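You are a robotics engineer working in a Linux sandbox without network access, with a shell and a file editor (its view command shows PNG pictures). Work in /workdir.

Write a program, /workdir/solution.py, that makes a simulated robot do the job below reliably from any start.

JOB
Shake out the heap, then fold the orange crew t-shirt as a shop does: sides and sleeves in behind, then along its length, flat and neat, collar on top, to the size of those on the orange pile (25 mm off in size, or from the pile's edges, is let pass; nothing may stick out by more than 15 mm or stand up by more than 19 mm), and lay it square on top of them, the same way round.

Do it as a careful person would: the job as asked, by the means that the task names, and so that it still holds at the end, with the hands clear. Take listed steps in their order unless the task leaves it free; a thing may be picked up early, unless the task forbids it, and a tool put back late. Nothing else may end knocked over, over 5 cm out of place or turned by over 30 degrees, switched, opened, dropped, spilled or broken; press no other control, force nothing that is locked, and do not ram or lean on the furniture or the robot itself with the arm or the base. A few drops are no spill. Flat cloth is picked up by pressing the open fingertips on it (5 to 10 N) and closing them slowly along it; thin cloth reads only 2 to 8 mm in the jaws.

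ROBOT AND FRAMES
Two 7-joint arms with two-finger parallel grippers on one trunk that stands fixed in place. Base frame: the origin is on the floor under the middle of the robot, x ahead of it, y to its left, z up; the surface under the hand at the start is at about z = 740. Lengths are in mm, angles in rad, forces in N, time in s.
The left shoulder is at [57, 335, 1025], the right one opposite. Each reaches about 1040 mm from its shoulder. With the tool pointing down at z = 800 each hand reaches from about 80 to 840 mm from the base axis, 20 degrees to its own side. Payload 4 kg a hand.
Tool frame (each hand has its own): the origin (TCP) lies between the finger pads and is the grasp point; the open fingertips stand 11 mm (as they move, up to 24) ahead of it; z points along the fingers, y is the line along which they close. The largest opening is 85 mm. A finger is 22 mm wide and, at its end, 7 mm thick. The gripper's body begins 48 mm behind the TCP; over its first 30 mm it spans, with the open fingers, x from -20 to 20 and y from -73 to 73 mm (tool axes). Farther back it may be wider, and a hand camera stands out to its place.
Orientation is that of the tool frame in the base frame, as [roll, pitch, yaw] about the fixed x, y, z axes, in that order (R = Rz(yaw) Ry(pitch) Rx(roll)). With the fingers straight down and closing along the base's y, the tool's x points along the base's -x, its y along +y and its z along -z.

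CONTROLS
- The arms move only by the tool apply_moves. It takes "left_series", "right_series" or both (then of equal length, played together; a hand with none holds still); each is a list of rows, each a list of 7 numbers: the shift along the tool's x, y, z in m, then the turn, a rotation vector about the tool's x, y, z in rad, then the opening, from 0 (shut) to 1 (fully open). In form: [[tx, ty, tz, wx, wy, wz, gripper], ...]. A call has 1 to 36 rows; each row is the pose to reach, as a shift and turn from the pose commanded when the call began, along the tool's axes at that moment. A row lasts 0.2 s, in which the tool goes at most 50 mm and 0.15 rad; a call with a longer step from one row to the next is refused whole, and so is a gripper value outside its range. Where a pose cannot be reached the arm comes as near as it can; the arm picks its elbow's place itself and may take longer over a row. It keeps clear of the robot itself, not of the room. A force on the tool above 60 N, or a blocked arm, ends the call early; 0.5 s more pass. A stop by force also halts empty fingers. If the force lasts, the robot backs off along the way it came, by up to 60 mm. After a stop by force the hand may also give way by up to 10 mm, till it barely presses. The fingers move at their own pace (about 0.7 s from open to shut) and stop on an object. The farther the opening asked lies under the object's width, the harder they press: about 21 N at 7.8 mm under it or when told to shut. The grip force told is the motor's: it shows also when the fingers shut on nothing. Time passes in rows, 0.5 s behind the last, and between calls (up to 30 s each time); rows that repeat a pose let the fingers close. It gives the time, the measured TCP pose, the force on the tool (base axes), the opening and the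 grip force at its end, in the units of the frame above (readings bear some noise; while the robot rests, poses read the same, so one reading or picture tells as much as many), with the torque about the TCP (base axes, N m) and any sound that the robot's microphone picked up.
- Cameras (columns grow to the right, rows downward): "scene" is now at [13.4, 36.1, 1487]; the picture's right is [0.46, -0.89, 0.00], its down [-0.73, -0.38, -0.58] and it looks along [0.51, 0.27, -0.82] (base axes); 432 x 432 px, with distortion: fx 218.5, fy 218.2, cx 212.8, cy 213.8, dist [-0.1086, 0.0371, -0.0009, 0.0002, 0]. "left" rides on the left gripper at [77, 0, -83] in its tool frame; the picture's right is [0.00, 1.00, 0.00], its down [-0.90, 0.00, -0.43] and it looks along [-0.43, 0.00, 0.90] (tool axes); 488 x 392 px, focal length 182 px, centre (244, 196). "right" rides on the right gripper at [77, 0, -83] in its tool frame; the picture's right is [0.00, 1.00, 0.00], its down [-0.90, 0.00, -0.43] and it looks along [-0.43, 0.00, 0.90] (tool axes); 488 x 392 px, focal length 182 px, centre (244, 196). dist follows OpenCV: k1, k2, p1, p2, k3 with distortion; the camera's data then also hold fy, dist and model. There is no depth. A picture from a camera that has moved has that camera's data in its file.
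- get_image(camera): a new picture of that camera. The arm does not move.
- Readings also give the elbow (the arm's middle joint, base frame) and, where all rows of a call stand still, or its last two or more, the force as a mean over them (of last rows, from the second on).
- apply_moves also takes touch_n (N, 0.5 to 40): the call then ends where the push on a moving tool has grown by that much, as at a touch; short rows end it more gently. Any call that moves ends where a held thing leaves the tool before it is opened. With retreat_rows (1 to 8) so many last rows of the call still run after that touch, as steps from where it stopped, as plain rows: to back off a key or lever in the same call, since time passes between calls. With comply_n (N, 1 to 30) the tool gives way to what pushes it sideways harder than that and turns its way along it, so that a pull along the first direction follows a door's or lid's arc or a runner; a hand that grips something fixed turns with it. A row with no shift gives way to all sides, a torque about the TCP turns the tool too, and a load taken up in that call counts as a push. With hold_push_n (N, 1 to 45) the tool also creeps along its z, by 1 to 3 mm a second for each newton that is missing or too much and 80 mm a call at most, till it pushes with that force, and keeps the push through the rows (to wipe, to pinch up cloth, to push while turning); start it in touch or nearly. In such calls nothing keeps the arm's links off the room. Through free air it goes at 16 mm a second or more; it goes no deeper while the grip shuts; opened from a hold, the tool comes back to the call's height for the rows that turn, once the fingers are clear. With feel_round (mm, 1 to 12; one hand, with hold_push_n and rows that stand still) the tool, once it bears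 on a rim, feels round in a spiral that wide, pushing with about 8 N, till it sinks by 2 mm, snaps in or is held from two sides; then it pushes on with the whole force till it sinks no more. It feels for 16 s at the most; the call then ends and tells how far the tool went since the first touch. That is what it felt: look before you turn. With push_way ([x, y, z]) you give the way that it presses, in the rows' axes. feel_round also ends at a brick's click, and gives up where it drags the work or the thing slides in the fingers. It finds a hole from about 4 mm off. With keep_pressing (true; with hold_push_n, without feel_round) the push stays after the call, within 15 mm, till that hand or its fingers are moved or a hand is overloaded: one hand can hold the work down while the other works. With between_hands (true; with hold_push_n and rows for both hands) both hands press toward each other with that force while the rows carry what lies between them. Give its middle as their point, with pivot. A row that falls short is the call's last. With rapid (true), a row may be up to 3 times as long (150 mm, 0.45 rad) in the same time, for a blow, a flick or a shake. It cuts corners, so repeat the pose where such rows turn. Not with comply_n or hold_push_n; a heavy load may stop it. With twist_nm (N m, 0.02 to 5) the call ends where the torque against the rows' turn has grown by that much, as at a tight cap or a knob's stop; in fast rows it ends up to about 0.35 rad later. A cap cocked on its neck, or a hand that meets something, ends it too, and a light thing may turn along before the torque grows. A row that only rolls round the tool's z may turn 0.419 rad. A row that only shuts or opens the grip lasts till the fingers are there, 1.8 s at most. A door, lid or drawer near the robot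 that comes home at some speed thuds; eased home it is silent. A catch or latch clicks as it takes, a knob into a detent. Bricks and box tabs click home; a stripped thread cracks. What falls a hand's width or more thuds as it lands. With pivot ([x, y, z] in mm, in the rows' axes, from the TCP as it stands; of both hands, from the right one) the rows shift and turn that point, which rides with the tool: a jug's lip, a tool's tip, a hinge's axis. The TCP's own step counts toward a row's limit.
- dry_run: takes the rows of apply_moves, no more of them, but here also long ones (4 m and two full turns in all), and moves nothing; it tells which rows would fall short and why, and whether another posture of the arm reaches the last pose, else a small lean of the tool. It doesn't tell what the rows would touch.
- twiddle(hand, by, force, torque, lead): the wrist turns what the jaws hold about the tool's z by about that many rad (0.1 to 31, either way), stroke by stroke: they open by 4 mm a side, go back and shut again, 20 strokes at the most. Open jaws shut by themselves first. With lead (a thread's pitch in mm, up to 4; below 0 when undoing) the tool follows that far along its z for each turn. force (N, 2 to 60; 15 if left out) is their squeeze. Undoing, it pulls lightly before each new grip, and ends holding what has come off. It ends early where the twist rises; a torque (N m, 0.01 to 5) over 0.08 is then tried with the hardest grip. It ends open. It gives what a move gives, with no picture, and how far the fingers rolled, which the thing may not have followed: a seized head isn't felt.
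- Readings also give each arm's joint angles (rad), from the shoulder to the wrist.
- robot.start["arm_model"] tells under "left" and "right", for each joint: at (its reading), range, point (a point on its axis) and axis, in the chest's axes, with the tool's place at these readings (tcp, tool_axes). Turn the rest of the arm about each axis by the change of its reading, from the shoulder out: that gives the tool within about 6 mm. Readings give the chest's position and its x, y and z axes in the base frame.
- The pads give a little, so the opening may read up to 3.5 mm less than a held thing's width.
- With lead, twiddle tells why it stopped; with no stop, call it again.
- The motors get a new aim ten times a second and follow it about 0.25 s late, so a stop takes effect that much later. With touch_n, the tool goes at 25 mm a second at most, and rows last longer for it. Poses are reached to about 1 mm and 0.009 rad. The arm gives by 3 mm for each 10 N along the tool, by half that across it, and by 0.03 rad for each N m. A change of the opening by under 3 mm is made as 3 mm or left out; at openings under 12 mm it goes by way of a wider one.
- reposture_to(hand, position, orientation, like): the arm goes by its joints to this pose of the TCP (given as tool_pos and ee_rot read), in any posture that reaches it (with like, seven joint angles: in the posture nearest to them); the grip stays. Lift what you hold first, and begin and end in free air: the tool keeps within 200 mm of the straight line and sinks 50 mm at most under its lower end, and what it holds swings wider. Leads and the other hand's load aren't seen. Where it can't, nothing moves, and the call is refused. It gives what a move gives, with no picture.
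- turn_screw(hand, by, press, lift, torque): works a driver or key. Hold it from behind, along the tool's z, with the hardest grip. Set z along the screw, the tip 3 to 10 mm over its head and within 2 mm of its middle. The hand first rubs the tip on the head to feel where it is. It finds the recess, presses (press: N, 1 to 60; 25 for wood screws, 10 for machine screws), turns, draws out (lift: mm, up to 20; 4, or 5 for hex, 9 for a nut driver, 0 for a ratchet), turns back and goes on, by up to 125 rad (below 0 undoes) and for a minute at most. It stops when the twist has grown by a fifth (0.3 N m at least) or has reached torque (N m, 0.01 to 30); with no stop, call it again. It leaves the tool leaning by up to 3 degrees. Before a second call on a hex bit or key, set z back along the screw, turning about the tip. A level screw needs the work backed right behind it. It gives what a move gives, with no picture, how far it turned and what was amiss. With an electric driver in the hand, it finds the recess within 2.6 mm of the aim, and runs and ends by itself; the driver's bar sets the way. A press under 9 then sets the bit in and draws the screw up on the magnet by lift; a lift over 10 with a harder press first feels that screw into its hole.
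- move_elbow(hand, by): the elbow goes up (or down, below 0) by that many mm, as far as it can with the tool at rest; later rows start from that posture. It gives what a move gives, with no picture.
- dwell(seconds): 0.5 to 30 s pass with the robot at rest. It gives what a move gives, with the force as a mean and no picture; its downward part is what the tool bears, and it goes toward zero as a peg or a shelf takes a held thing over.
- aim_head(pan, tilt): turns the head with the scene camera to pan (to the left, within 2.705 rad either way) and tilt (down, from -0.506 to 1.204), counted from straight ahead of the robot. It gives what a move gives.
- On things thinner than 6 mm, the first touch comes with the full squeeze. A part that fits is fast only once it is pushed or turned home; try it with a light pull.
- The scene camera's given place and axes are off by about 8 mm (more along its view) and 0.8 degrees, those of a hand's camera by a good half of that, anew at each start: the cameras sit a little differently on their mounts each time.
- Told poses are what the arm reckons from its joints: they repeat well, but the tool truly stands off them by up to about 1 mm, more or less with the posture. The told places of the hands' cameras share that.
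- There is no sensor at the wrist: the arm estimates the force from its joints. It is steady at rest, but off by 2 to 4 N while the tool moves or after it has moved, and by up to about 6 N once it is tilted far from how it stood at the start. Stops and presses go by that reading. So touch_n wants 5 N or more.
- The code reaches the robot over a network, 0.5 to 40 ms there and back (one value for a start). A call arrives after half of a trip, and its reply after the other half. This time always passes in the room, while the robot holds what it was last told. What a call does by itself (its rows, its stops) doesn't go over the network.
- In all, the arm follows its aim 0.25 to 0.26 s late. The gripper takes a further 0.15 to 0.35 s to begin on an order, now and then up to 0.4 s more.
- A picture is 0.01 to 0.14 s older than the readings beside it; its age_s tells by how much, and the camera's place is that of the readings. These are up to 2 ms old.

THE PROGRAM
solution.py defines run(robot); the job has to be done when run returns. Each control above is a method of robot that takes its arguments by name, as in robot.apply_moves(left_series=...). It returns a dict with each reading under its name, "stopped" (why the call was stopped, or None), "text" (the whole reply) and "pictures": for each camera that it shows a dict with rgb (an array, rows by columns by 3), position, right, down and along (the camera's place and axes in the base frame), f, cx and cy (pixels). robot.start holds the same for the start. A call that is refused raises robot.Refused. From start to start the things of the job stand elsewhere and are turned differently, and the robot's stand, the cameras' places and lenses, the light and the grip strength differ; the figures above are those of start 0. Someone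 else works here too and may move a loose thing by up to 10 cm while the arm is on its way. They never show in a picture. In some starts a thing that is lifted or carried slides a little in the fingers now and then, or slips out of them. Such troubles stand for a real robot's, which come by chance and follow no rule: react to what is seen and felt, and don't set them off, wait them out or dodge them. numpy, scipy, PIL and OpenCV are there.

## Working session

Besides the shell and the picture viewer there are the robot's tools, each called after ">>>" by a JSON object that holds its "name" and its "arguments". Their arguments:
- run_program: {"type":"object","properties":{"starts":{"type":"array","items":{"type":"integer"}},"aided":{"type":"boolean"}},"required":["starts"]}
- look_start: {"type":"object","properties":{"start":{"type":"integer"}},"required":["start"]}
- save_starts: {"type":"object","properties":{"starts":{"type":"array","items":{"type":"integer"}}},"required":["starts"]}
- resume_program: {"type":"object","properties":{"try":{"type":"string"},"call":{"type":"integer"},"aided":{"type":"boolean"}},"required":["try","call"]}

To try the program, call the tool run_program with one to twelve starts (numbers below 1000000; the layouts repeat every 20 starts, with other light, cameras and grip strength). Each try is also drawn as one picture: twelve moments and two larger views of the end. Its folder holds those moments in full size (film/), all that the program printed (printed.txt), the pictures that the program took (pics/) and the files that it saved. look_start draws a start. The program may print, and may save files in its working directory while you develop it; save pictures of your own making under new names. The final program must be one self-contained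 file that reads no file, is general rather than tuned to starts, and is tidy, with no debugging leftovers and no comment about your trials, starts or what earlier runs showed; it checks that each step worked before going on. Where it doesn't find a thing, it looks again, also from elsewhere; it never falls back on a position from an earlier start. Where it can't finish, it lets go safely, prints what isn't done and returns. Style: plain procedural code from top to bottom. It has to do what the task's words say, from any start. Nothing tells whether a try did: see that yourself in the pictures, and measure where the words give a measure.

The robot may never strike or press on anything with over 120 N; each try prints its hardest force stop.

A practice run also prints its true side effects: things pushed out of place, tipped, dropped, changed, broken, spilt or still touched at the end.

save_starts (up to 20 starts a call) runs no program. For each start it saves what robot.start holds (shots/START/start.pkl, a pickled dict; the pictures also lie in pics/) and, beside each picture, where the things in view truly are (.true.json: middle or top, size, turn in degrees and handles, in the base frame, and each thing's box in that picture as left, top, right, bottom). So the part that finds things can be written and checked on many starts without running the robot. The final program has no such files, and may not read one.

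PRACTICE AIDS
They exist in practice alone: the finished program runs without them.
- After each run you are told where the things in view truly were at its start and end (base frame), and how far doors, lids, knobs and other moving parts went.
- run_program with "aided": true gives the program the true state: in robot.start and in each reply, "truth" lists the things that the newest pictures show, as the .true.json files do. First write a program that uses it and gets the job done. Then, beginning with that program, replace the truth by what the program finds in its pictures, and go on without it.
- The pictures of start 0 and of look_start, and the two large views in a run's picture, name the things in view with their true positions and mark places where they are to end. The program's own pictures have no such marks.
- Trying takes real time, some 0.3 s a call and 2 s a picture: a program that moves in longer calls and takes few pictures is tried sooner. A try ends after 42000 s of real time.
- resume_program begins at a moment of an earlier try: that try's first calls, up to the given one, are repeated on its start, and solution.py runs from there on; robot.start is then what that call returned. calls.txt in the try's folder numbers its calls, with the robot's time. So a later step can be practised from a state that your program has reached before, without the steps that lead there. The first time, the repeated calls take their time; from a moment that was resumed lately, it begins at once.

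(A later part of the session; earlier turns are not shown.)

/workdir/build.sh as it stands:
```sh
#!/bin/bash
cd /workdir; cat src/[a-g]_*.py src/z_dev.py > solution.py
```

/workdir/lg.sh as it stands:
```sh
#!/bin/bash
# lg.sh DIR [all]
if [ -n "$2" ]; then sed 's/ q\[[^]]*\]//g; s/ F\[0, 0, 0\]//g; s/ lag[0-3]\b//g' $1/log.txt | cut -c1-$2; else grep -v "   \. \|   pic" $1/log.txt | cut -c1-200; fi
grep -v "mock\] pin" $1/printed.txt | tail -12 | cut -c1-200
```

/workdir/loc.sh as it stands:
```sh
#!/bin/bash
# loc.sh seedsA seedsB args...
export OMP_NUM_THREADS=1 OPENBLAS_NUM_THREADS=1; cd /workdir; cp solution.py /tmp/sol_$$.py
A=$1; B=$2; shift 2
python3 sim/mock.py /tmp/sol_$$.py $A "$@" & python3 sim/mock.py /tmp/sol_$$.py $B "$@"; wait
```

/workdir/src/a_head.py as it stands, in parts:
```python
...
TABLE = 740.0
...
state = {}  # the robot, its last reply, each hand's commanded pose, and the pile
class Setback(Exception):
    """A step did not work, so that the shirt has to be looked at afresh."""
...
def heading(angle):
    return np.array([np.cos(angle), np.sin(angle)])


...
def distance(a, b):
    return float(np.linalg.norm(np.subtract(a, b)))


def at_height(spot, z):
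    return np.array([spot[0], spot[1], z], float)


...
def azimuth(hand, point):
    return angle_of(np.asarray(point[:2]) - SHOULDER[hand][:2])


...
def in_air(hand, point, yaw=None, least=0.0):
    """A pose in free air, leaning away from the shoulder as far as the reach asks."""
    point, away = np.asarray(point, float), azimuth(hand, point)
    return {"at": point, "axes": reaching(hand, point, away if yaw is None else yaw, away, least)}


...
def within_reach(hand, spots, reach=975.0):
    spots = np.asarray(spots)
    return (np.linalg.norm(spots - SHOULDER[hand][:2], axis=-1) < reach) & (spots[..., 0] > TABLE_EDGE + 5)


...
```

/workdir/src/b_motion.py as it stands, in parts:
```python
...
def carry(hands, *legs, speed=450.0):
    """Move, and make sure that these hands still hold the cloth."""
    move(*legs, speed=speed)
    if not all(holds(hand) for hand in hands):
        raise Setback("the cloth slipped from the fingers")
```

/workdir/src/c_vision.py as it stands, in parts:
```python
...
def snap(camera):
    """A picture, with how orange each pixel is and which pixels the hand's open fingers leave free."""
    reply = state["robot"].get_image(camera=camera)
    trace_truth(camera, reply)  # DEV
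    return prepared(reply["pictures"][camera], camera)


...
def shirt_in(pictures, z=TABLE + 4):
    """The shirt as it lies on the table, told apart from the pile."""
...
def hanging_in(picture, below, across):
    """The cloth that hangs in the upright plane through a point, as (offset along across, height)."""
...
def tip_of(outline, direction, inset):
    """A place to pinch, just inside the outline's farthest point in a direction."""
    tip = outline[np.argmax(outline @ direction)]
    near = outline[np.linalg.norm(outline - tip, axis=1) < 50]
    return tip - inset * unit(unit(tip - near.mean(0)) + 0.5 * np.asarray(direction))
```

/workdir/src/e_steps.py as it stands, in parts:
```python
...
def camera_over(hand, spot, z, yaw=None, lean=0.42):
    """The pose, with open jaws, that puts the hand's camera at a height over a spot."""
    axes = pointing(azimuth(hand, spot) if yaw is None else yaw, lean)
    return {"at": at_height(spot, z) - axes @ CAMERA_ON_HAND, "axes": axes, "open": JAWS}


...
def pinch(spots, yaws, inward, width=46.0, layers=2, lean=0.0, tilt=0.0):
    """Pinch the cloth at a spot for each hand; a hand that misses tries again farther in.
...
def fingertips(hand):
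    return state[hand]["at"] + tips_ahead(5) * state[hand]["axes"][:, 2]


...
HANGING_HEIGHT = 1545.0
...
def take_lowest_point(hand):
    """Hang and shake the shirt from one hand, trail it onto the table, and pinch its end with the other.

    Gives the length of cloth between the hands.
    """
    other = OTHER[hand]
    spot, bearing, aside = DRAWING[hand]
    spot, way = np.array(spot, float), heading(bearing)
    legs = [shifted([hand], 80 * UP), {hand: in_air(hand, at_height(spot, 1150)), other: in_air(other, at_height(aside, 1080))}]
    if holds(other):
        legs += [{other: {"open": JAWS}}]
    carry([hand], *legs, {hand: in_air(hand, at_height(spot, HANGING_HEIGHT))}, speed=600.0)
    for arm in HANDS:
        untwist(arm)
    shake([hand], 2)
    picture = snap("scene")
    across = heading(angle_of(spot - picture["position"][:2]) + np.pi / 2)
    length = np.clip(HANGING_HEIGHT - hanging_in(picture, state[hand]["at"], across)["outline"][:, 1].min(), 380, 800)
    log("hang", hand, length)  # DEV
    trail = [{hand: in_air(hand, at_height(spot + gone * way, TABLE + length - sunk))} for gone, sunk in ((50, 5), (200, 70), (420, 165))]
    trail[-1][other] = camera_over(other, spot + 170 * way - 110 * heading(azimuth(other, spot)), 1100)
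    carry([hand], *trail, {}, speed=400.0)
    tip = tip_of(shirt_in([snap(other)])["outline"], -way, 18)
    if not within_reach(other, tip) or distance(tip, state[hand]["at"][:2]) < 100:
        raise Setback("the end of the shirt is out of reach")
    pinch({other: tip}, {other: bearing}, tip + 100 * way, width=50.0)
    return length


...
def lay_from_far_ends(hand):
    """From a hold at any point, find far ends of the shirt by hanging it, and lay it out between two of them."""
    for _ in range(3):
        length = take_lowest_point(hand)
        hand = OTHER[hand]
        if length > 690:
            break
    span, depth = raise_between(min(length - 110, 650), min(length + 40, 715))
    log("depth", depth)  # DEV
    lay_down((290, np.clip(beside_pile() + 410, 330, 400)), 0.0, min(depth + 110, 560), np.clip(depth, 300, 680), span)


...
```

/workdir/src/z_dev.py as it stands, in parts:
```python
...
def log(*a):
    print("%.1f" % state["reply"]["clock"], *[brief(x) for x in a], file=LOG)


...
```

View /workdir/view/sh.png

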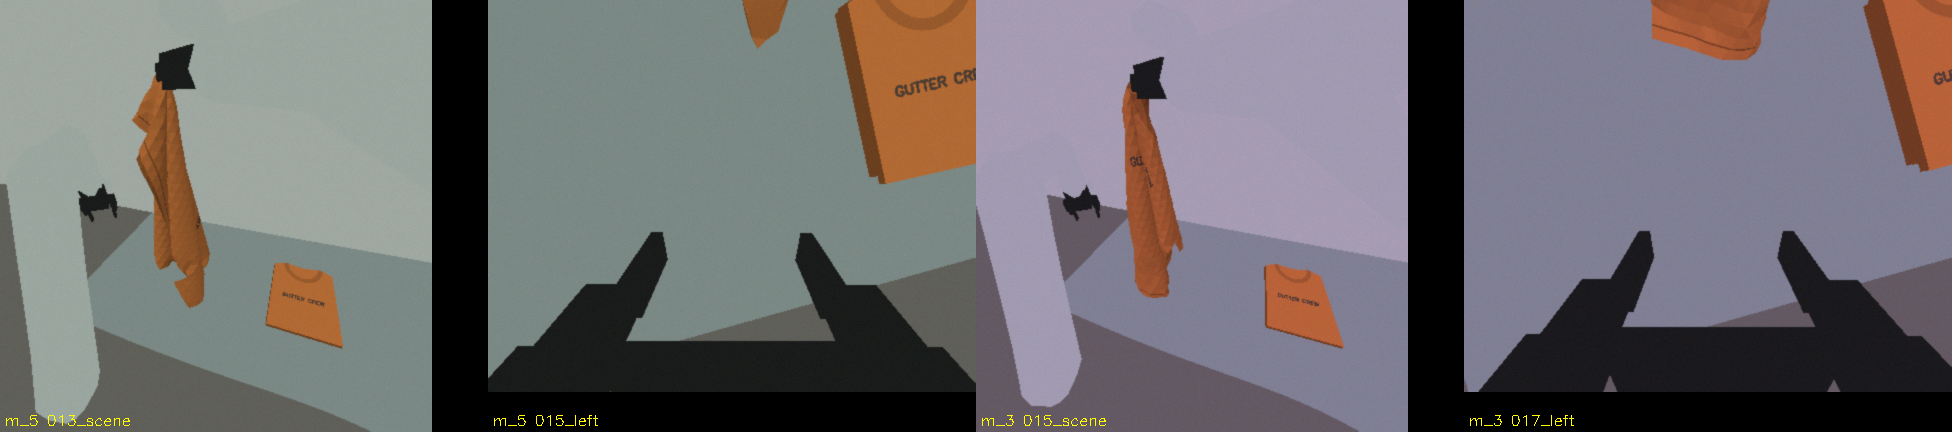

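```bash
cd /workdir; python3 - <<'EOF'
e=open('src/e_steps.py').read()
old=e[e.index('    length = np.clip(HANGING_HEIGHT - hanging_in'):e.index('    pinch({other: tip}')]
new='''    length = np.clip(HANGING_HEIGHT - hanging_in(picture, state[hand]["at"], across)["outline"][:, 1].min(), 380, 740)
    log("hang", hand, length)  # DEV
    for again in (False, True):
        trail = [{hand: in_air(hand, at_height(spot + gone * way, TABLE + length - sunk))} for gone, sunk in ((50, 5), (200, 80), (420, 175))]
        trail[-1][other] = camera_over(other, spot + 185 * way - 110 * heading(azimuth(other, spot)), 1140)
        back = [{other: in_air(other, at_height(aside, 1080))}, {hand: in_air(hand, at_height(spot, TABLE + length + 150)), "rows": 7}]
        carry([hand], *back * again, *trail, {}, speed=400.0)
        tip = tip_of(shirt_in([snap(other)])["outline"], -way, 18)
        trailing = distance(tip, fingertips(hand)[:2])
        length = fingertips(hand)[2] - TABLE + 0.65 * trailing
        log("trail", trailing, length)  # DEV
        if trailing > 130:
            break
        length -= 70
    if not within_reach(other, tip) or trailing < 100:
        raise Setback("the end of the shirt is out of reach")
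'''
e=e.replace(old,new)
e=e.replace("if length > 690:","if length > 660:")
open('src/e_steps.py','w').write(e)
EOF
./build.sh; (VAR=0 TL=40 timeout 500 ./loc.sh 5 3 aided=1); ./lg.sh local/m_5; ./lg.sh local/m_3
```

```text
5.2 pile {origin=[623,-206] angle=-0.06 size=[365,282] top=779}
6.7 FIT {score=450 origin=[994,317] angle=1.75 ink=0.00 face=0 area=65 neck=0.89 sh=[0.18,0.63] sl=[0.00,0.00] side=[0.00,0.00] hem=[0.00,0.00]}
8.0 pinch {right=[379,378]} 50
15.4 hang right 740
18.3 trail 197 693
18.3 pinch {left=[663,137]} 50
24.5 span 583 715 569
27.2 depth 466
29.5 lay
32.6 laid
35.9 FIT {score=1058 origin=[1048,49] angle=0.80 ink=2322 face=1 area=205 neck=0.37 sh=[0.81,0.83] sl=[0.74,0.20] side=[0.35,0.00] hem=[0.00,0.00]}
37.2 pinch {left=[456,150]} 50
45.0 hang left 705
47.9 trail 321 718
47.9 pinch {right=[699,223]} 50
56.4 span 608 715 715
58.7 depth 462
61.0 lay
64.1 laid
67.5 FIT {score=1044 origin=[1033,143] angle=0.79 ink=0.00 face=0 area=208 neck=0.71 sh=[0.77,0.62] sl=[0.72,0.09] side=[0.87,0.00] hem=[0.22,0.00]}
out of time
END t=68 active=55 real=96 maxF=20 {'arms': (124, 19.2), 'mast': (91, 8.0), 'table': (24, 32.8), 'wall': (171, 34.0), 'self': (197, 18.2)}
5.8 pile {origin=[612,-312] angle=0.00 size=[359,280] top=779}
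7.3 FIT {score=588 origin=[142,634] angle=-2.33 ink=936 face=1 area=86 neck=0.75 sh=[0.01,0.94] sl=[0.00,0.11] side=[0.00,0.00] hem=[0.00,0.00]}
8.6 pinch {right=[652,237]} 50
15.8 hang right 740
18.7 trail 225 711
18.7 pinch {left=[675,232]} 50
26.4 span 601 715 655
29.1 depth 422
31.4 lay
34.5 laid
37.8 FIT {score=684 origin=[1103,484] angle=1.96 ink=0.00 face=0 area=186 neck=0.53 sh=[0.77,0.45] sl=[0.42,0.09] side=[0.00,0.50] hem=[0.00,0.00]}
38.9 pinch {right=[556,129]} 50
45.7 hang right 740
48.6 trail 315 769
48.6 pinch {left=[567,221]} 50
55.9 span 650 715 714
58.2 depth 386
60.5 lay
63.4 laid
66.8 FIT {score=402 origin=[1027,535] angle=2.35 ink=0.00 face=0 area=187 neck=0.59 sh=[0.32,0.90] sl=[0.11,0.38] side=[0.00,0.01] hem=[0.00,0.01]}
out of time
END t=67 active=52 real=90 maxF=24 {'arms': (160, 11.4), 'mast': (15, 12.4), 'table': (46, 10.2), 'wall': (189, 51.8), 'self': (198, 48.6)}
```

>>> {"name": "run_program", "arguments": {"starts": [112,113,114,115,116,117,118,119,120,121,122,123], "aided": true}}

```text
start 112: the program ran to its end; ended at 140 s after 68 calls; force stops 0; side effects: none; picture: runs/010_start112/film.png
truly, at the start (base frame, mm): orange crew t-shirt middle [463.0, 207.0, 784.0], its own corners (two of the hem, then the upper outer ends) [[557.0, 215.0, 743.0], [453.0, 189.0, 742.0], [544.0, 333.0, 752.0], [532.0, 148.0, 741.0]], the middle of its top edge [354.0, 239.0, 744.0], 12% lying open
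truly, at the end (base frame, mm): orange crew t-shirt middle [682.0, 413.0, 747.0], its own corners (two of the hem, then the upper outer ends) [[516.0, 331.0, 749.0], [844.0, 21.0, 758.0], [384.0, 287.0, 749.0], [895.0, 745.0, 752.0]], the middle of its top edge [541.0, 631.0, 742.0], 63% lying open
out of time

start 113: the program ran to its end; ended at 127 s after 61 calls; force stops 0; side effects: none; picture: runs/010_start113/film.png
truly, at the start (base frame, mm): orange crew t-shirt middle [463.0, 207.0, 784.0], its own corners (two of the hem, then the upper outer ends) [[557.0, 215.0, 743.0], [453.0, 189.0, 742.0], [544.0, 333.0, 752.0], [532.0, 148.0, 741.0]], the middle of its top edge [354.0, 239.0, 744.0], 12% lying open
truly, at the end (base frame, mm): orange crew t-shirt middle [667.0, 241.0, 749.0], its own corners (two of the hem, then the upper outer ends) [[911.0, 451.0, 745.0], [837.0, 14.0, 746.0], [457.0, 0.0, 758.0], [500.0, 498.0, 758.0]], the middle of its top edge [390.0, 259.0, 742.0], 70% lying open
out of time

start 114: the program ran to its end; ended at 157 s after 73 calls; force stops 0; side effects: none; picture: runs/010_start114/film.png
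truly, at the start (base frame, mm): orange crew t-shirt middle [463.0, 208.0, 784.0], its own corners (two of the hem, then the upper outer ends) [[557.0, 215.0, 743.0], [453.0, 189.0, 742.0], [544.0, 333.0, 752.0], [532.0, 148.0, 741.0]], the middle of its top edge [354.0, 239.0, 744.0], 12% lying open; folded crew t-shirt middle [570.0, -187.0, 769.0], turned -100.0 degrees; folded crew t-shirt middle [586.0, -186.0, 749.0], turned -102.0 degrees
truly, at the end (base frame, mm): orange crew t-shirt middle [603.0, 275.0, 749.0], its own corners (two of the hem, then the upper outer ends) [[954.0, 335.0, 744.0], [875.0, 125.0, 748.0], [443.0, 110.0, 741.0], [471.0, 312.0, 770.0]], the middle of its top edge [302.0, 344.0, 743.0], 58% lying open

start 115: the simulator could not run this start; take another

start 116: the program ran to its end; ended at 121 s after 54 calls; force stops 0; side effects: none; picture: runs/010_start116/film.png
truly, at the start (base frame, mm): orange crew t-shirt middle [446.0, 253.0, 784.0], its own corners (two of the hem, then the upper outer ends) [[353.0, 245.0, 743.0], [457.0, 271.0, 742.0], [366.0, 128.0, 752.0], [378.0, 312.0, 741.0]], the middle of its top edge [556.0, 221.0, 744.0], 12% lying open; folded crew t-shirt middle [555.0, -248.0, 769.0], turned -102.0 degrees; folded crew t-shirt middle [570.0, -244.0, 749.0], turned -105.0 degrees
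truly, at the end (base frame, mm): orange crew t-shirt middle [716.0, 336.0, 746.0], its own corners (two of the hem, then the upper outer ends) [[580.0, 515.0, 741.0], [463.0, 185.0, 742.0], [841.0, -31.0, 745.0], [823.0, 479.0, 764.0]], the middle of its top edge [873.0, 300.0, 746.0], 73% lying open
out of time

start 117: the program ran to its end; ended at 118 s after 60 calls; force stops 1, the hardest at 60 N; side effects: none; picture: runs/010_start117/film.png
truly, at the start (base frame, mm): orange crew t-shirt middle [446.0, 253.0, 784.0], its own corners (two of the hem, then the upper outer ends) [[353.0, 245.0, 743.0], [457.0, 271.0, 742.0], [366.0, 128.0, 752.0], [378.0, 312.0, 741.0]], the middle of its top edge [556.0, 221.0, 744.0], 12% lying open
truly, at the end (base frame, mm): orange crew t-shirt middle [630.0, 229.0, 765.0], its own corners (two of the hem, then the upper outer ends) [[630.0, 254.0, 757.0], [677.0, 87.0, 758.0], [585.0, 212.0, 776.0], [484.0, 388.0, 741.0]], the middle of its top edge [501.0, 250.0, 743.0], 21% lying open
out of time

start 118: the program ran to its end; ended at 217 s after 107 calls; force stops 0; side effects: none; picture: runs/010_start118/film.png
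truly, at the start (base frame, mm): orange crew t-shirt middle [446.0, 253.0, 784.0], its own corners (two of the hem, then the upper outer ends) [[353.0, 245.0, 743.0], [457.0, 271.0, 742.0], [366.0, 128.0, 752.0], [378.0, 312.0, 741.0]], the middle of its top edge [556.0, 221.0, 744.0], 12% lying open
truly, at the end (base frame, mm): orange crew t-shirt middle [527.0, -230.0, 789.0], its own corners (two of the hem, then the upper outer ends) [[689.0, -48.0, 754.0], [670.0, -351.0, 785.0], [586.0, -273.0, 788.0], [583.0, -43.0, 756.0]], the middle of its top edge [690.0, -263.0, 785.0], 32% lying open; folded crew t-shirt middle [563.0, -204.0, 749.0], turned -86.0 degrees; folded crew t-shirt middle [549.0, -217.0, 769.0], turned -83.0 degrees

start 119: the program ran to its end; ended at 138 s after 67 calls; force stops 0; side effects: none; picture: runs/010_start119/film.png
truly, at the start (base frame, mm): orange crew t-shirt middle [447.0, 253.0, 784.0], its own corners (two of the hem, then the upper outer ends) [[353.0, 245.0, 743.0], [457.0, 271.0, 742.0], [366.0, 128.0, 752.0], [378.0, 312.0, 741.0]], the middle of its top edge [556.0, 221.0, 744.0], 12% lying open; folded crew t-shirt middle [599.0, -222.0, 769.0], turned -85.0 degrees
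truly, at the end (base frame, mm): orange crew t-shirt middle [665.0, 312.0, 746.0], its own corners (two of the hem, then the upper outer ends) [[440.0, 322.0, 758.0], [648.0, -56.0, 747.0], [446.0, 116.0, 741.0], [807.0, 688.0, 748.0]], the middle of its top edge [526.0, 480.0, 742.0], 57% lying open
out of time

start 120: the program ran to its end; ended at 112 s after 57 calls; force stops 1, the hardest at 60 N; side effects: none; picture: runs/010_start120/film.png
truly, at the start (base frame, mm): orange crew t-shirt middle [446.0, 253.0, 784.0], its own corners (two of the hem, then the upper outer ends) [[353.0, 245.0, 743.0], [457.0, 271.0, 742.0], [366.0, 128.0, 752.0], [378.0, 312.0, 741.0]], the middle of its top edge [556.0, 221.0, 744.0], 12% lying open; folded crew t-shirt middle [588.0, -188.0, 769.0], turned -91.0 degrees; folded crew t-shirt middle [605.0, -186.0, 749.0], turned -94.0 degrees
truly, at the end (base frame, mm): orange crew t-shirt middle [602.0, 330.0, 746.0], its own corners (two of the hem, then the upper outer ends) [[891.0, 537.0, 753.0], [879.0, 109.0, 753.0], [448.0, 92.0, 745.0], [477.0, 561.0, 741.0]], the middle of its top edge [288.0, 336.0, 742.0], 81% lying open
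out of time

start 121: the program ran to its end; ended at 179 s after 86 calls; force stops 0; side effects: shirt is still touched; picture: runs/010_start121/film.png
truly, at the start (base frame, mm): orange crew t-shirt middle [447.0, 253.0, 784.0], its own corners (two of the hem, then the upper outer ends) [[353.0, 245.0, 743.0], [457.0, 271.0, 742.0], [366.0, 128.0, 752.0], [378.0, 312.0, 741.0]], the middle of its top edge [556.0, 221.0, 744.0], 12% lying open
truly, at the end (base frame, mm): orange crew t-shirt middle [461.0, 230.0, 756.0], its own corners (two of the hem, then the upper outer ends) [[423.0, 282.0, 766.0], [376.0, 91.0, 762.0], [387.0, 119.0, 753.0], [445.0, 265.0, 749.0]], the middle of its top edge [279.0, 313.0, 742.0], 26% lying open; folded crew t-shirt middle [681.0, -238.0, 749.0], turned -80.0 degrees; folded crew t-shirt middle [668.0, -250.0, 769.0], turned -77.0 degrees

start 122: the program ran to its end; ended at 126 s after 57 calls; force stops 0; side effects: none; picture: runs/010_start122/film.png
truly, at the start (base frame, mm): orange crew t-shirt middle [447.0, 253.0, 784.0], its own corners (two of the hem, then the upper outer ends) [[353.0, 245.0, 743.0], [457.0, 271.0, 742.0], [366.0, 128.0, 752.0], [378.0, 312.0, 741.0]], the middle of its top edge [556.0, 221.0, 744.0], 12% lying open
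truly, at the end (base frame, mm): orange crew t-shirt middle [677.0, 378.0, 747.0], its own corners (two of the hem, then the upper outer ends) [[447.0, 243.0, 745.0], [779.0, -25.0, 749.0], [417.0, 315.0, 749.0], [730.0, 705.0, 741.0]], the middle of its top edge [637.0, 623.0, 742.0], 56% lying open
out of time

start 123: the program ran to its end; ended at 136 s after 67 calls; force stops 0; side effects: none; picture: runs/010_start123/film.png
truly, at the start (base frame, mm): orange crew t-shirt middle [446.0, 253.0, 784.0], its own corners (two of the hem, then the upper outer ends) [[353.0, 245.0, 743.0], [457.0, 271.0, 742.0], [366.0, 128.0, 752.0], [378.0, 312.0, 741.0]], the middle of its top edge [556.0, 221.0, 744.0], 12% lying open
truly, at the end (base frame, mm): orange crew t-shirt middle [678.0, 358.0, 747.0], its own corners (two of the hem, then the upper outer ends) [[510.0, 279.0, 749.0], [801.0, -36.0, 755.0], [375.0, 229.0, 743.0], [833.0, 694.0, 755.0]], the middle of its top edge [540.0, 574.0, 742.0], 63% lying open
out of time
```

```bash
cd /workdir; ls runs | grep 010; for i in 112 113 114 116 117 118; do echo "== $i"; grep -v "   \. \|   pic" runs/010_start$i/log.txt | cut -c1-185 | grep -v " lay$\| laid$"; done
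```

```text
010_start112
010_start113
010_start114
010_start115
010_start116
010_start117
010_start118
010_start119
010_start120
010_start121
010_start122
010_start123
== 112
6.9 pile {origin=[758,-199] angle=-0.17 size=[378,291] top=779}
8.6 FIT {score=358 origin=[-52,30] angle=-0.82 ink=0.00 face=0 area=44 neck=0.00 sh=[0.00,0.24] sl=[0.00,0.64] side=[0.00,0.00] hem=[0.00,0.00]}
10.3 pinch {right=[517,333]} 50
24.7 hang right 740
28.4 trail 360 799
28.4 pinch {left=[512,207]} 50
38.6 span 650 715 714
40.9 depth 434
53.0 FIT {score=1083 origin=[1041,592] angle=2.27 ink=0.00 face=0 area=215 neck=0.88 sh=[0.50,0.96] sl=[0.15,0.65] side=[0.00,0.84] hem=[0.00,0.22]}
53.0 pinch {left=[449,364] right=[808,27]} 46
68.2 span 442 552 551
84.8 FIT {score=550 origin=[412,252] angle=-1.33 ink=18 face=-1 area=272 neck=0.00 sh=[0.00,0.00] sl=[0.03,0.23] side=[0.01,0.98] hem=[0.08,0.92]}
84.8 corners {left=[411,454] right=[492,31]} 431 18
86.3 pinch {right=[493,27]} 50
106.8 hang right 740
109.9 trail 367 803
109.9 pinch {left=[549,298]} 50
120.5 span 650 715 715
122.8 depth 474
139.8 repose right [0.69,0.12,-0.10,1.35,-0.07,1.27,0.21] [381,29,1193]
139.8 FIT {score=1137 origin=[983,142] angle=0.74 ink=0.00 face=0 area=222 neck=0.73 sh=[0.80,0.95] sl=[0.75,0.43] side=[0.04,0.00] hem=[0.09,0.00]}
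== 113
7.3 pile {origin=[681,-325] angle=0.11 size=[365,282] top=779}
9.6 FIT {score=353 origin=[-44,31] angle=-0.82 ink=0.00 face=0 area=42 neck=0.00 sh=[0.00,0.21] sl=[0.00,0.64] side=[0.00,0.00] hem=[0.00,0.00]}
11.3 pinch {right=[528,333]} 50
23.5 hang right 740
26.5 trail 334 782
26.5 pinch {left=[531,177]} 50
40.6 span 650 715 715
43.4 depth 402
54.8 FIT {score=1166 origin=[1047,553] angle=2.24 ink=0.00 face=0 area=209 neck=0.85 sh=[0.88,0.89] sl=[0.21,0.73] side=[0.00,0.69] hem=[0.00,0.07]}
54.8 pinch {left=[448,343] right=[705,19]} 46
70.4 span 364 474 406
86.8 FIT {score=571 origin=[1051,293] angle=1.48 ink=0.00 face=0 area=268 neck=0.60 sh=[0.60,0.50] sl=[0.18,0.00] side=[0.44,0.26] hem=[0.06,0.00]}
86.8 corners {left=[435,511] right=[447,79]} 432 2574
86.8 pinch {left=[435,511] right=[447,79]} 40
102.5 span 402 502 454
126.6 repose right [0.65,0.11,-0.15,1.36,-0.07,1.26,0.21] [380,30,1194]
126.6 FIT {score=620 origin=[1059,253] angle=1.53 ink=0.00 face=0 area=247 neck=0.65 sh=[0.93,0.00] sl=[0.21,0.00] side=[0.72,0.00] hem=[0.00,0.00]}
== 114
6.6 pile {origin=[570,-187] angle=-0.18 size=[365,281] top=779}
8.7 FIT {score=346 origin=[461,715] angle=2.69 ink=0.00 face=0 area=45 neck=0.00 sh=[0.00,0.00] sl=[0.63,0.00] side=[0.15,0.00] hem=[0.00,0.00]}
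10.5 pinch {right=[526,333]} 50
21.2 hang right 740
24.2 trail 333 781
24.2 pinch {left=[539,203]} 50
34.0 span 650 715 715
36.8 depth 406
48.6 FIT {score=1182 origin=[1027,618] angle=2.28 ink=0.00 face=0 area=225 neck=0.84 sh=[0.76,0.88] sl=[0.15,0.74] side=[0.00,0.93] hem=[0.00,0.41]}
48.6 pinch {left=[438,382] right=[665,90]} 46
55.5 pinch {right=[671,105]} 62
68.8 span 320 430 368
87.1 FIT {score=667 origin=[337,317] angle=-1.78 ink=1647 face=1 area=275 neck=0.44 sh=[0.01,0.17] sl=[0.30,0.00] side=[0.81,0.00] hem=[0.50,0.00]}
87.1 corners {left=[411,532] right=[384,115]} 418 2286
87.1 pinch {left=[411,532] right=[384,115]} 40
103.8 span 388 488 469
131.8 repose left [0.04,-0.21,0.19,1.28,-0.02,1.71,0.16] [358,380,1295]
137.9 repose right [0.72,0.11,-0.07,1.36,-0.08,1.26,0.21] [380,30,1193]
137.9 FIT {score=687 origin=[960,300] angle=1.62 ink=0.00 face=-1 area=287 neck=0.50 sh=[0.03,0.65] sl=[0.00,0.43] side=[0.00,0.74] hem=[0.00,0.73]}
137.9 side 1 {right=[302,479] left=[224,20]}
137.9 pinch {left=[930,523] right=[468,580]} 44
150.3 side down
156.7 side -1 {left=[-180,513] right=[-173,71]}
156.7 SETBACK a side does not lie out for folding
== 116
7.0 pile {origin=[557,-245] angle=-0.22 size=[363,277] top=779}
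9.1 FIT {score=327 origin=[975,388] angle=2.29 ink=0.00 face=0 area=38 neck=0.00 sh=[0.00,0.10] sl=[0.00,0.65] side=[0.00,0.00] hem=[0.00,0.00]}
11.7 pinch {right=[393,130]} 50
22.0 hang right 585
25.3 trail 340 623
25.3 pinch {left=[591,309]} 50
40.8 hang left 669
43.8 trail 360 707
43.8 pinch {right=[678,175]} 50
56.4 span 597 715 713
58.7 depth 394
70.2 FIT {score=1175 origin=[1035,548] angle=2.25 ink=0.00 face=0 area=222 neck=0.87 sh=[0.76,0.94] sl=[0.27,0.68] side=[0.00,0.79] hem=[0.00,0.09]}
70.2 pinch {left=[439,331] right=[699,10]} 46
87.4 span 364 474 415
117.0 repose left [0.02,-0.21,0.18,1.28,-0.02,1.71,0.16] [357,380,1295]
121.5 repose right [0.71,0.11,-0.09,1.36,-0.07,1.27,0.22] [380,29,1193]
121.5 FIT {score=770 origin=[659,-66] angle=-0.10 ink=243 face=0 area=256 neck=0.66 sh=[0.32,0.92] sl=[0.12,0.18] side=[0.34,0.57] hem=[0.00,0.00]}
== 117
5.8 pile {origin=[577,-253] angle=0.20 size=[362,280] top=779}
7.5 FIT {score=337 origin=[975,391] angle=2.30 ink=0.00 face=0 area=38 neck=0.00 sh=[0.00,0.10] sl=[0.00,0.64] side=[0.00,0.00] hem=[0.00,0.00]}
8.8 pinch {right=[393,130]} 50
18.1 hang right 613
21.4 trail 343 655
21.4 pinch {left=[591,315]} 50
33.4 hang left 629
36.7 trail 427 709
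36.7 pinch {right=[745,126]} 50
49.9 span 599 715 715
52.7 depth 426
64.4 FIT {score=1169 origin=[1044,547] angle=2.27 ink=0.00 face=0 area=220 neck=0.90 sh=[0.68,0.95] sl=[0.23,0.70] side=[0.00,0.67] hem=[0.00,0.23]}
64.4 pinch {left=[452,319] right=[780,-11]} 46
76.3 span 416 526 460
85.6 SETBACK a move was stopped: stopped in row 15 (right hand): the force on the tool passed its limit at 60 N (the readings are from after the stop); the commanded pose is now the mea
90.6 FIT {score=567 origin=[990,252] angle=1.24 ink=0.00 face=-1 area=281 neck=0.55 sh=[0.00,0.07] sl=[0.33,0.00] side=[0.31,0.55] hem=[0.39,0.00]}
92.7 pinch {right=[451,97]} 50
111.6 hang right 613
114.5 SETBACK a move was stopped: stopped in row 10 (right hand): the held thing left the tool; the commanded pose is now the measured one
118.4 FIT {score=631 origin=[376,-256] angle=-0.23 ink=63 face=0 area=70 neck=0.37 sh=[0.00,0.85] sl=[0.00,0.75] side=[0.00,0.00] hem=[0.00,0.00]}
== 118
6.9 pile {origin=[552,-217] angle=0.10 size=[359,275] top=779}
8.8 FIT {score=339 origin=[972,395] angle=2.31 ink=0.00 face=0 area=38 neck=0.00 sh=[0.00,0.11] sl=[0.00,0.64] side=[0.00,0.00] hem=[0.00,0.00]}
10.9 pinch {right=[392,127]} 50
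22.4 hang right 585
25.7 trail 353 632
25.7 pinch {left=[574,310]} 50
36.7 hang left 697
39.7 trail 346 726
39.7 pinch {right=[677,189]} 50
51.5 span 616 715 715
54.1 depth 410
65.7 FIT {score=1277 origin=[1026,572] angle=2.29 ink=0.00 face=0 area=223 neck=0.90 sh=[0.96,0.91] sl=[0.28,0.76] side=[0.00,0.80] hem=[0.00,0.18]}
65.7 pinch {left=[439,329] right=[713,19]} 46
81.2 span 364 474 418
97.8 FIT {score=720 origin=[345,342] angle=-1.67 ink=3168 face=1 area=293 neck=0.00 sh=[0.00,0.17] sl=[0.10,0.24] side=[0.98,0.00] hem=[0.70,0.02]}
97.8 corners {left=[405,571] right=[378,151]} 421 3168
97.8 pinch {left=[405,571] right=[378,151]} 40
113.8 span 391 491 447
138.9 repose right [0.72,0.11,-0.08,1.36,-0.08,1.25,0.21] [381,30,1193]
138.9 FIT {score=598 origin=[999,278] angle=1.50 ink=0.00 face=-1 area=275 neck=0.53 sh=[0.89,0.13] sl=[0.13,0.03] side=[0.89,0.00] hem=[0.20,0.01]}
138.9 side 1 {right=[189,557] left=[200,98]}
138.9 pinch {left=[915,484] right=[456,505]} 44
149.8 side down
155.7 side -1 {left=[-264,496] right=[-212,87]}
155.7 pinch {left=[486,49] right=[897,73]} 44
165.3 side down
178.2 repose left [0.04,-0.21,0.19,1.28,-0.01,1.71,0.15] [358,380,1295]
178.2 strip
178.2 strip [[-137,-123],[152,157]] 44 673
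178.2 pinch {left=[943,395] right=[924,186]} 50
189.1 length down
193.5 packet
193.5 strip [[-160,-154],[197,145]] 349 673
193.5 pinch {left=[636,400] right=[624,240]} 64
205.3 over pile
208.4 on pile
216.9 SETBACK a move was stopped: stopped in row 4 (left hand): the arm was blocked (upper arm on something outside); the commanded pose is now the measured one
```

```bash
cd /workdir; for i in 119 120 121 122 123; do echo "== $i"; grep -v "   \. \|   pic" runs/010_start$i/log.txt | cut -c1-185 | grep -v " lay$\| laid$"; done; cat tools/looks.py
```

```text
== 119
5.9 pile {origin=[607,-229] angle=0.08 size=[370,284] top=779}
7.6 FIT {score=328 origin=[972,389] angle=2.30 ink=0.00 face=0 area=38 neck=0.00 sh=[0.00,0.10] sl=[0.00,0.65] side=[0.00,0.00] hem=[0.00,0.00]}
8.9 pinch {right=[387,133]} 50
20.3 hang right 633
23.6 trail 370 693
23.6 pinch {left=[604,368]} 50
35.9 span 583 715 714
38.7 depth 414
50.2 FIT {score=1032 origin=[1039,542] angle=2.31 ink=0.00 face=0 area=212 neck=0.94 sh=[0.30,0.97] sl=[0.09,0.66] side=[0.00,0.73] hem=[0.00,0.19]}
50.2 pinch {left=[457,289] right=[756,7.12]} 46
66.7 span 361 471 406
83.9 FIT {score=642 origin=[671,-97] angle=-0.03 ink=45 face=0 area=235 neck=0.55 sh=[0.72,0.51] sl=[0.08,0.08] side=[0.44,0.53] hem=[0.00,0.00]}
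83.9 corners {left=[510,523] right=[447,139]} 389 45
85.4 pinch {right=[503,121]} 50
106.2 hang right 593
109.5 trail 433 692
109.5 pinch {left=[515,364]} 50
120.2 span 582 715 715
123.0 depth 382
138.1 repose right [0.67,0.12,-0.14,1.35,-0.07,1.27,0.21] [381,30,1193]
138.1 FIT {score=632 origin=[1089,126] angle=1.16 ink=0.00 face=0 area=198 neck=0.52 sh=[0.77,0.72] sl=[0.19,0.54] side=[0.02,0.00] hem=[0.00,0.00]}
== 120
5.8 pile {origin=[587,-186] angle=-0.01 size=[369,285] top=779}
7.5 FIT {score=336 origin=[185,-265] angle=-0.33 ink=342 face=0 area=39 neck=0.47 sh=[0.00,0.79] sl=[0.00,0.01] side=[0.00,0.00] hem=[0.00,0.00]}
9.8 pinch {right=[386,129]} 50
23.8 hang right 657
27.1 trail 322 687
27.1 pinch {left=[592,281]} 50
38.4 span 577 715 714
41.1 depth 430
53.3 FIT {score=1075 origin=[1068,579] angle=2.32 ink=0.00 face=0 area=214 neck=0.81 sh=[0.54,0.89] sl=[0.11,0.72] side=[0.00,0.84] hem=[0.00,0.17]}
53.3 pinch {left=[487,324] right=[780,37]} 46
64.5 span 360 470 409
80.8 FIT {score=647 origin=[307,299] angle=-1.42 ink=1125 face=1 area=273 neck=0.58 sh=[0.20,0.16] sl=[0.00,0.44] side=[0.07,0.21] hem=[0.00,0.00]}
80.8 corners {left=[408,544] right=[393,139]} 405 2835
80.8 pinch {left=[408,544] right=[393,139]} 40
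96.1 span 375 475 442
107.5 SETBACK a move was stopped: stopped in row 17 (right hand): the force on the tool passed its limit at 60 N (the readings are from after the stop); the commanded pose is now the me
112.4 FIT {score=633 origin=[948,232] angle=1.25 ink=0.00 face=-1 area=286 neck=0.46 sh=[0.78,0.36] sl=[0.33,0.00] side=[0.19,0.36] hem=[0.02,0.01]}
== 121
5.8 pile {origin=[673,-243] angle=0.21 size=[366,283] top=779}
7.7 FIT {score=339 origin=[971,392] angle=2.30 ink=0.00 face=0 area=38 neck=0.00 sh=[0.00,0.11] sl=[0.00,0.64] side=[0.00,0.00] hem=[0.00,0.00]}
10.1 pinch {right=[388,129]} 50
20.7 hang right 609
24.0 trail 372 669
24.0 pinch {left=[576,342]} 50
35.3 span 559 709 707
37.9 depth 402
49.0 FIT {score=1074 origin=[1039,555] angle=2.33 ink=0.00 face=0 area=214 neck=0.93 sh=[0.31,0.97] sl=[0.16,0.64] side=[0.00,0.84] hem=[0.00,0.13]}
49.0 pinch {left=[461,294] right=[838,-22]} 46
62.3 span 442 552 551
82.9 FIT {score=582 origin=[432,297] angle=-1.39 ink=0.00 face=0 area=265 neck=0.00 sh=[0.00,0.00] sl=[0.01,0.25] side=[0.00,0.98] hem=[0.36,0.90]}
82.9 corners {left=[414,499] right=[501,67]} 441 0.00
82.9 pinch {left=[416,517] right=[500,64]} 40
97.7 span 431 531 495
113.6 FIT {score=736 origin=[938,257] angle=1.60 ink=0.00 face=-1 area=300 neck=0.49 sh=[0.01,0.69] sl=[0.00,0.47] side=[0.02,0.55] hem=[0.03,0.75]}
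113.6 side 1 {right=[307,479] left=[222,20]}
113.6 pinch {left=[912,478] right=[450,550]} 36
127.4 side down
135.8 side -1 {left=[-199,533] right=[-194,61]}
135.8 pinch {left=[411,43] right=[882,61]} 36
148.7 side down
156.4 strip
156.4 strip [[-122,-150],[138,112]] -18 660
156.4 pinch {left=[914,367] right=[894,156]} 50
170.2 length down
174.2 packet
174.2 strip [[-194,-142],[132,112]] 319 657
174.2 pinch {left=[318,340] right=[420,102]} 85
178.7 SETBACK a hand could not get to its place
== 122
8.3 pile {origin=[665,-302] angle=0.25 size=[369,285] top=779}
10.0 FIT {score=351 origin=[963,387] angle=2.30 ink=0.00 face=0 area=39 neck=0.00 sh=[0.00,0.14] sl=[0.00,0.66] side=[0.00,0.00] hem=[0.00,0.00]}
11.6 pinch {right=[381,124]} 50
21.1 hang right 673
24.2 trail 338 714
24.2 pinch {left=[565,269]} 50
36.4 span 604 715 715
38.7 depth 410
50.5 FIT {score=1215 origin=[1026,530] angle=2.26 ink=0.00 face=0 area=227 neck=0.77 sh=[0.77,0.95] sl=[0.34,0.69] side=[0.00,0.83] hem=[0.00,0.45]}
50.5 pinch {left=[430,309] right=[724,-18]} 46
67.4 span 389 499 441
71.6 SETBACK the cloth slipped from the fingers
85.6 repose left [-1.04,0.02,-1.45,1.10,0.00,0.59,0.03] [590,100,1545]
92.0 hang left 673
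95.9 trail 343 700
95.9 pinch {right=[649,186]} 50
113.4 span 590 715 713
116.0 depth 414
126.3 FIT {score=574 origin=[1027,92] angle=0.93 ink=0.00 face=0 area=198 neck=0.62 sh=[0.61,0.68] sl=[0.11,0.10] side=[0.67,0.00] hem=[0.02,0.00]}
== 123
6.8 pile {origin=[612,-312] angle=-0.01 size=[359,279] top=779}
9.0 FIT {score=336 origin=[974,406] angle=2.32 ink=0.00 face=0 area=37 neck=0.00 sh=[0.00,0.09] sl=[0.00,0.64] side=[0.00,0.00] hem=[0.00,0.00]}
11.1 pinch {right=[393,139]} 50
22.0 hang right 625
25.4 trail 372 687
25.4 pinch {left=[548,307]} 50
36.8 span 577 715 715
39.2 depth 394
49.7 FIT {score=1072 origin=[1028,562] angle=2.36 ink=0.00 face=0 area=211 neck=0.89 sh=[0.24,0.89] sl=[0.11,0.73] side=[0.00,0.85] hem=[0.00,0.21]}
49.7 pinch {left=[458,282] right=[815,-17]} 46
64.4 span 416 526 499
80.9 FIT {score=516 origin=[317,243] angle=-1.44 ink=0.00 face=0 area=262 neck=0.64 sh=[0.20,0.64] sl=[0.14,0.05] side=[0.72,0.00] hem=[0.00,0.00]}
80.9 corners {left=[420,490] right=[495,61]} 436 0.00
82.4 pinch {right=[492,62]} 50
105.3 hang right 737
108.4 trail 323 772
108.4 pinch {left=[584,272]} 50
122.1 span 650 715 720
125.1 depth 438
135.8 FIT {score=1126 origin=[1017,113] angle=0.79 ink=0.00 face=0 area=220 neck=0.74 sh=[0.96,0.55] sl=[0.66,0.29] side=[0.87,0.00] hem=[0.25,0.00]}
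"""looks.py NAME DIR... : ortho views of every look (left+right pair) with fit overlay; mock truth beside it"""
import sys,glob,re,os; sys.path[:0]=['/workdir/sim','/workdir/tools']
import numpy as np, cv2, vz
from PIL import Image
def prog():
    g={}; exec(''.join(open(f).read() for f in sorted(glob.glob('/workdir/src/[a-g]_*.py'))),g); return g
G=prog(); RES=2.6; X1,Y1=1060,860
P=lambda p:np.round(np.stack([(Y1-np.asarray(p)[...,1])/RES,(X1-np.asarray(p)[...,0])/RES],-1)).astype(np.int32)
def pile_of(d):
    m=re.search(r'pile \{origin=\[(.*?),(.*?)\] angle=(.*?) size=\[(.*?),(.*?)\]',open(d+'/log.txt').read()); v=list(map(float,m.groups()))
    return dict(origin=np.array(v[:2]),angle=v[2],size=np.array(v[3:]),top=779.)
def pairs(d):
    fs=sorted(glob.glob(d+'/pics/*_left.png'))
    for f in fs:
        n=int(os.path.basename(f).split('_')[0]); r=f'{d}/pics/{n+1:03d}_right.png'
        if n and os.path.exists(r): yield f,r
def panel(d,f,r,truth=True):
    ps=[G['prepared'](vz.load(x),c) for x,c in((f,'left'),(r,'right'))]; G['state']['pile']=pile_of(d)
    im=vz.ortho(ps[0],744,150,X1,-130,Y1,RES,False).copy()
    try:
        sh=G['shirt_in'](ps); fit=G['fit_pattern'](sh)
        for p,m in zip(P(G['placed'](fit,G['EDGE'])),fit['met']): cv2.circle(im,tuple(map(int,p)),1,(0,255,0) if m>.5 else(0,0,255),-1)
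        t='%.0f ink%.0f a%.0f'%(fit['score'],fit['ink'],sh['area']/1000)
    except Exception as e: t=str(e)[:20]
    cv2.putText(im,d[-5:]+' '+os.path.basename(f)[:3]+' '+t,(2,12),0,.45,(255,255,0)); out=[im]
    if truth and os.path.exists(f[:-4]+'.npy'):
        import pins
        global S
        if 'S' not in globals(): S=pins.Sim()
        X=np.load(f[:-4]+'.npy').astype(float); H,W=im.shape[:2]; c=(X1-H*RES/2,Y1-W*RES/2)
        t=S.view(np.array([c[0],c[1],740+1e5]),np.array([0,0,-1.]),np.array([0,-1.,0]),1e5/RES,W,H,X)
        for k,nm in zip(S.c.keys,('h','H','s','S','N')): cv2.putText(t,nm,tuple(map(int,P(X[k,:2]))),0,.5,(0,0,255),2)
        out.append(t)
    return out
if __name__=='__main__':
    ims=[]
    for d in sys.argv[3:]:
        for f,r in list(pairs(d))[int(os.environ.get('FROM',1)):int(os.environ.get('TO',99))]: ims+=panel(d,f,r)
    c=int(sys.argv[2])
    while len(ims)%c: ims.append(ims[0]*0)
    vz.save(np.vstack([np.hstack(ims[i:i+c]) for i in range(0,len(ims),c)]),sys.argv[1])
```

```bash
cd /workdir; TO=4 python3 tools/looks.py lk 6 runs/010_start{112,113,114,117,118,120}; TO=4 python3 tools/looks.py lk2 5 runs/010_start{121,116,119,122,123}
```

```text
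(no output)
```

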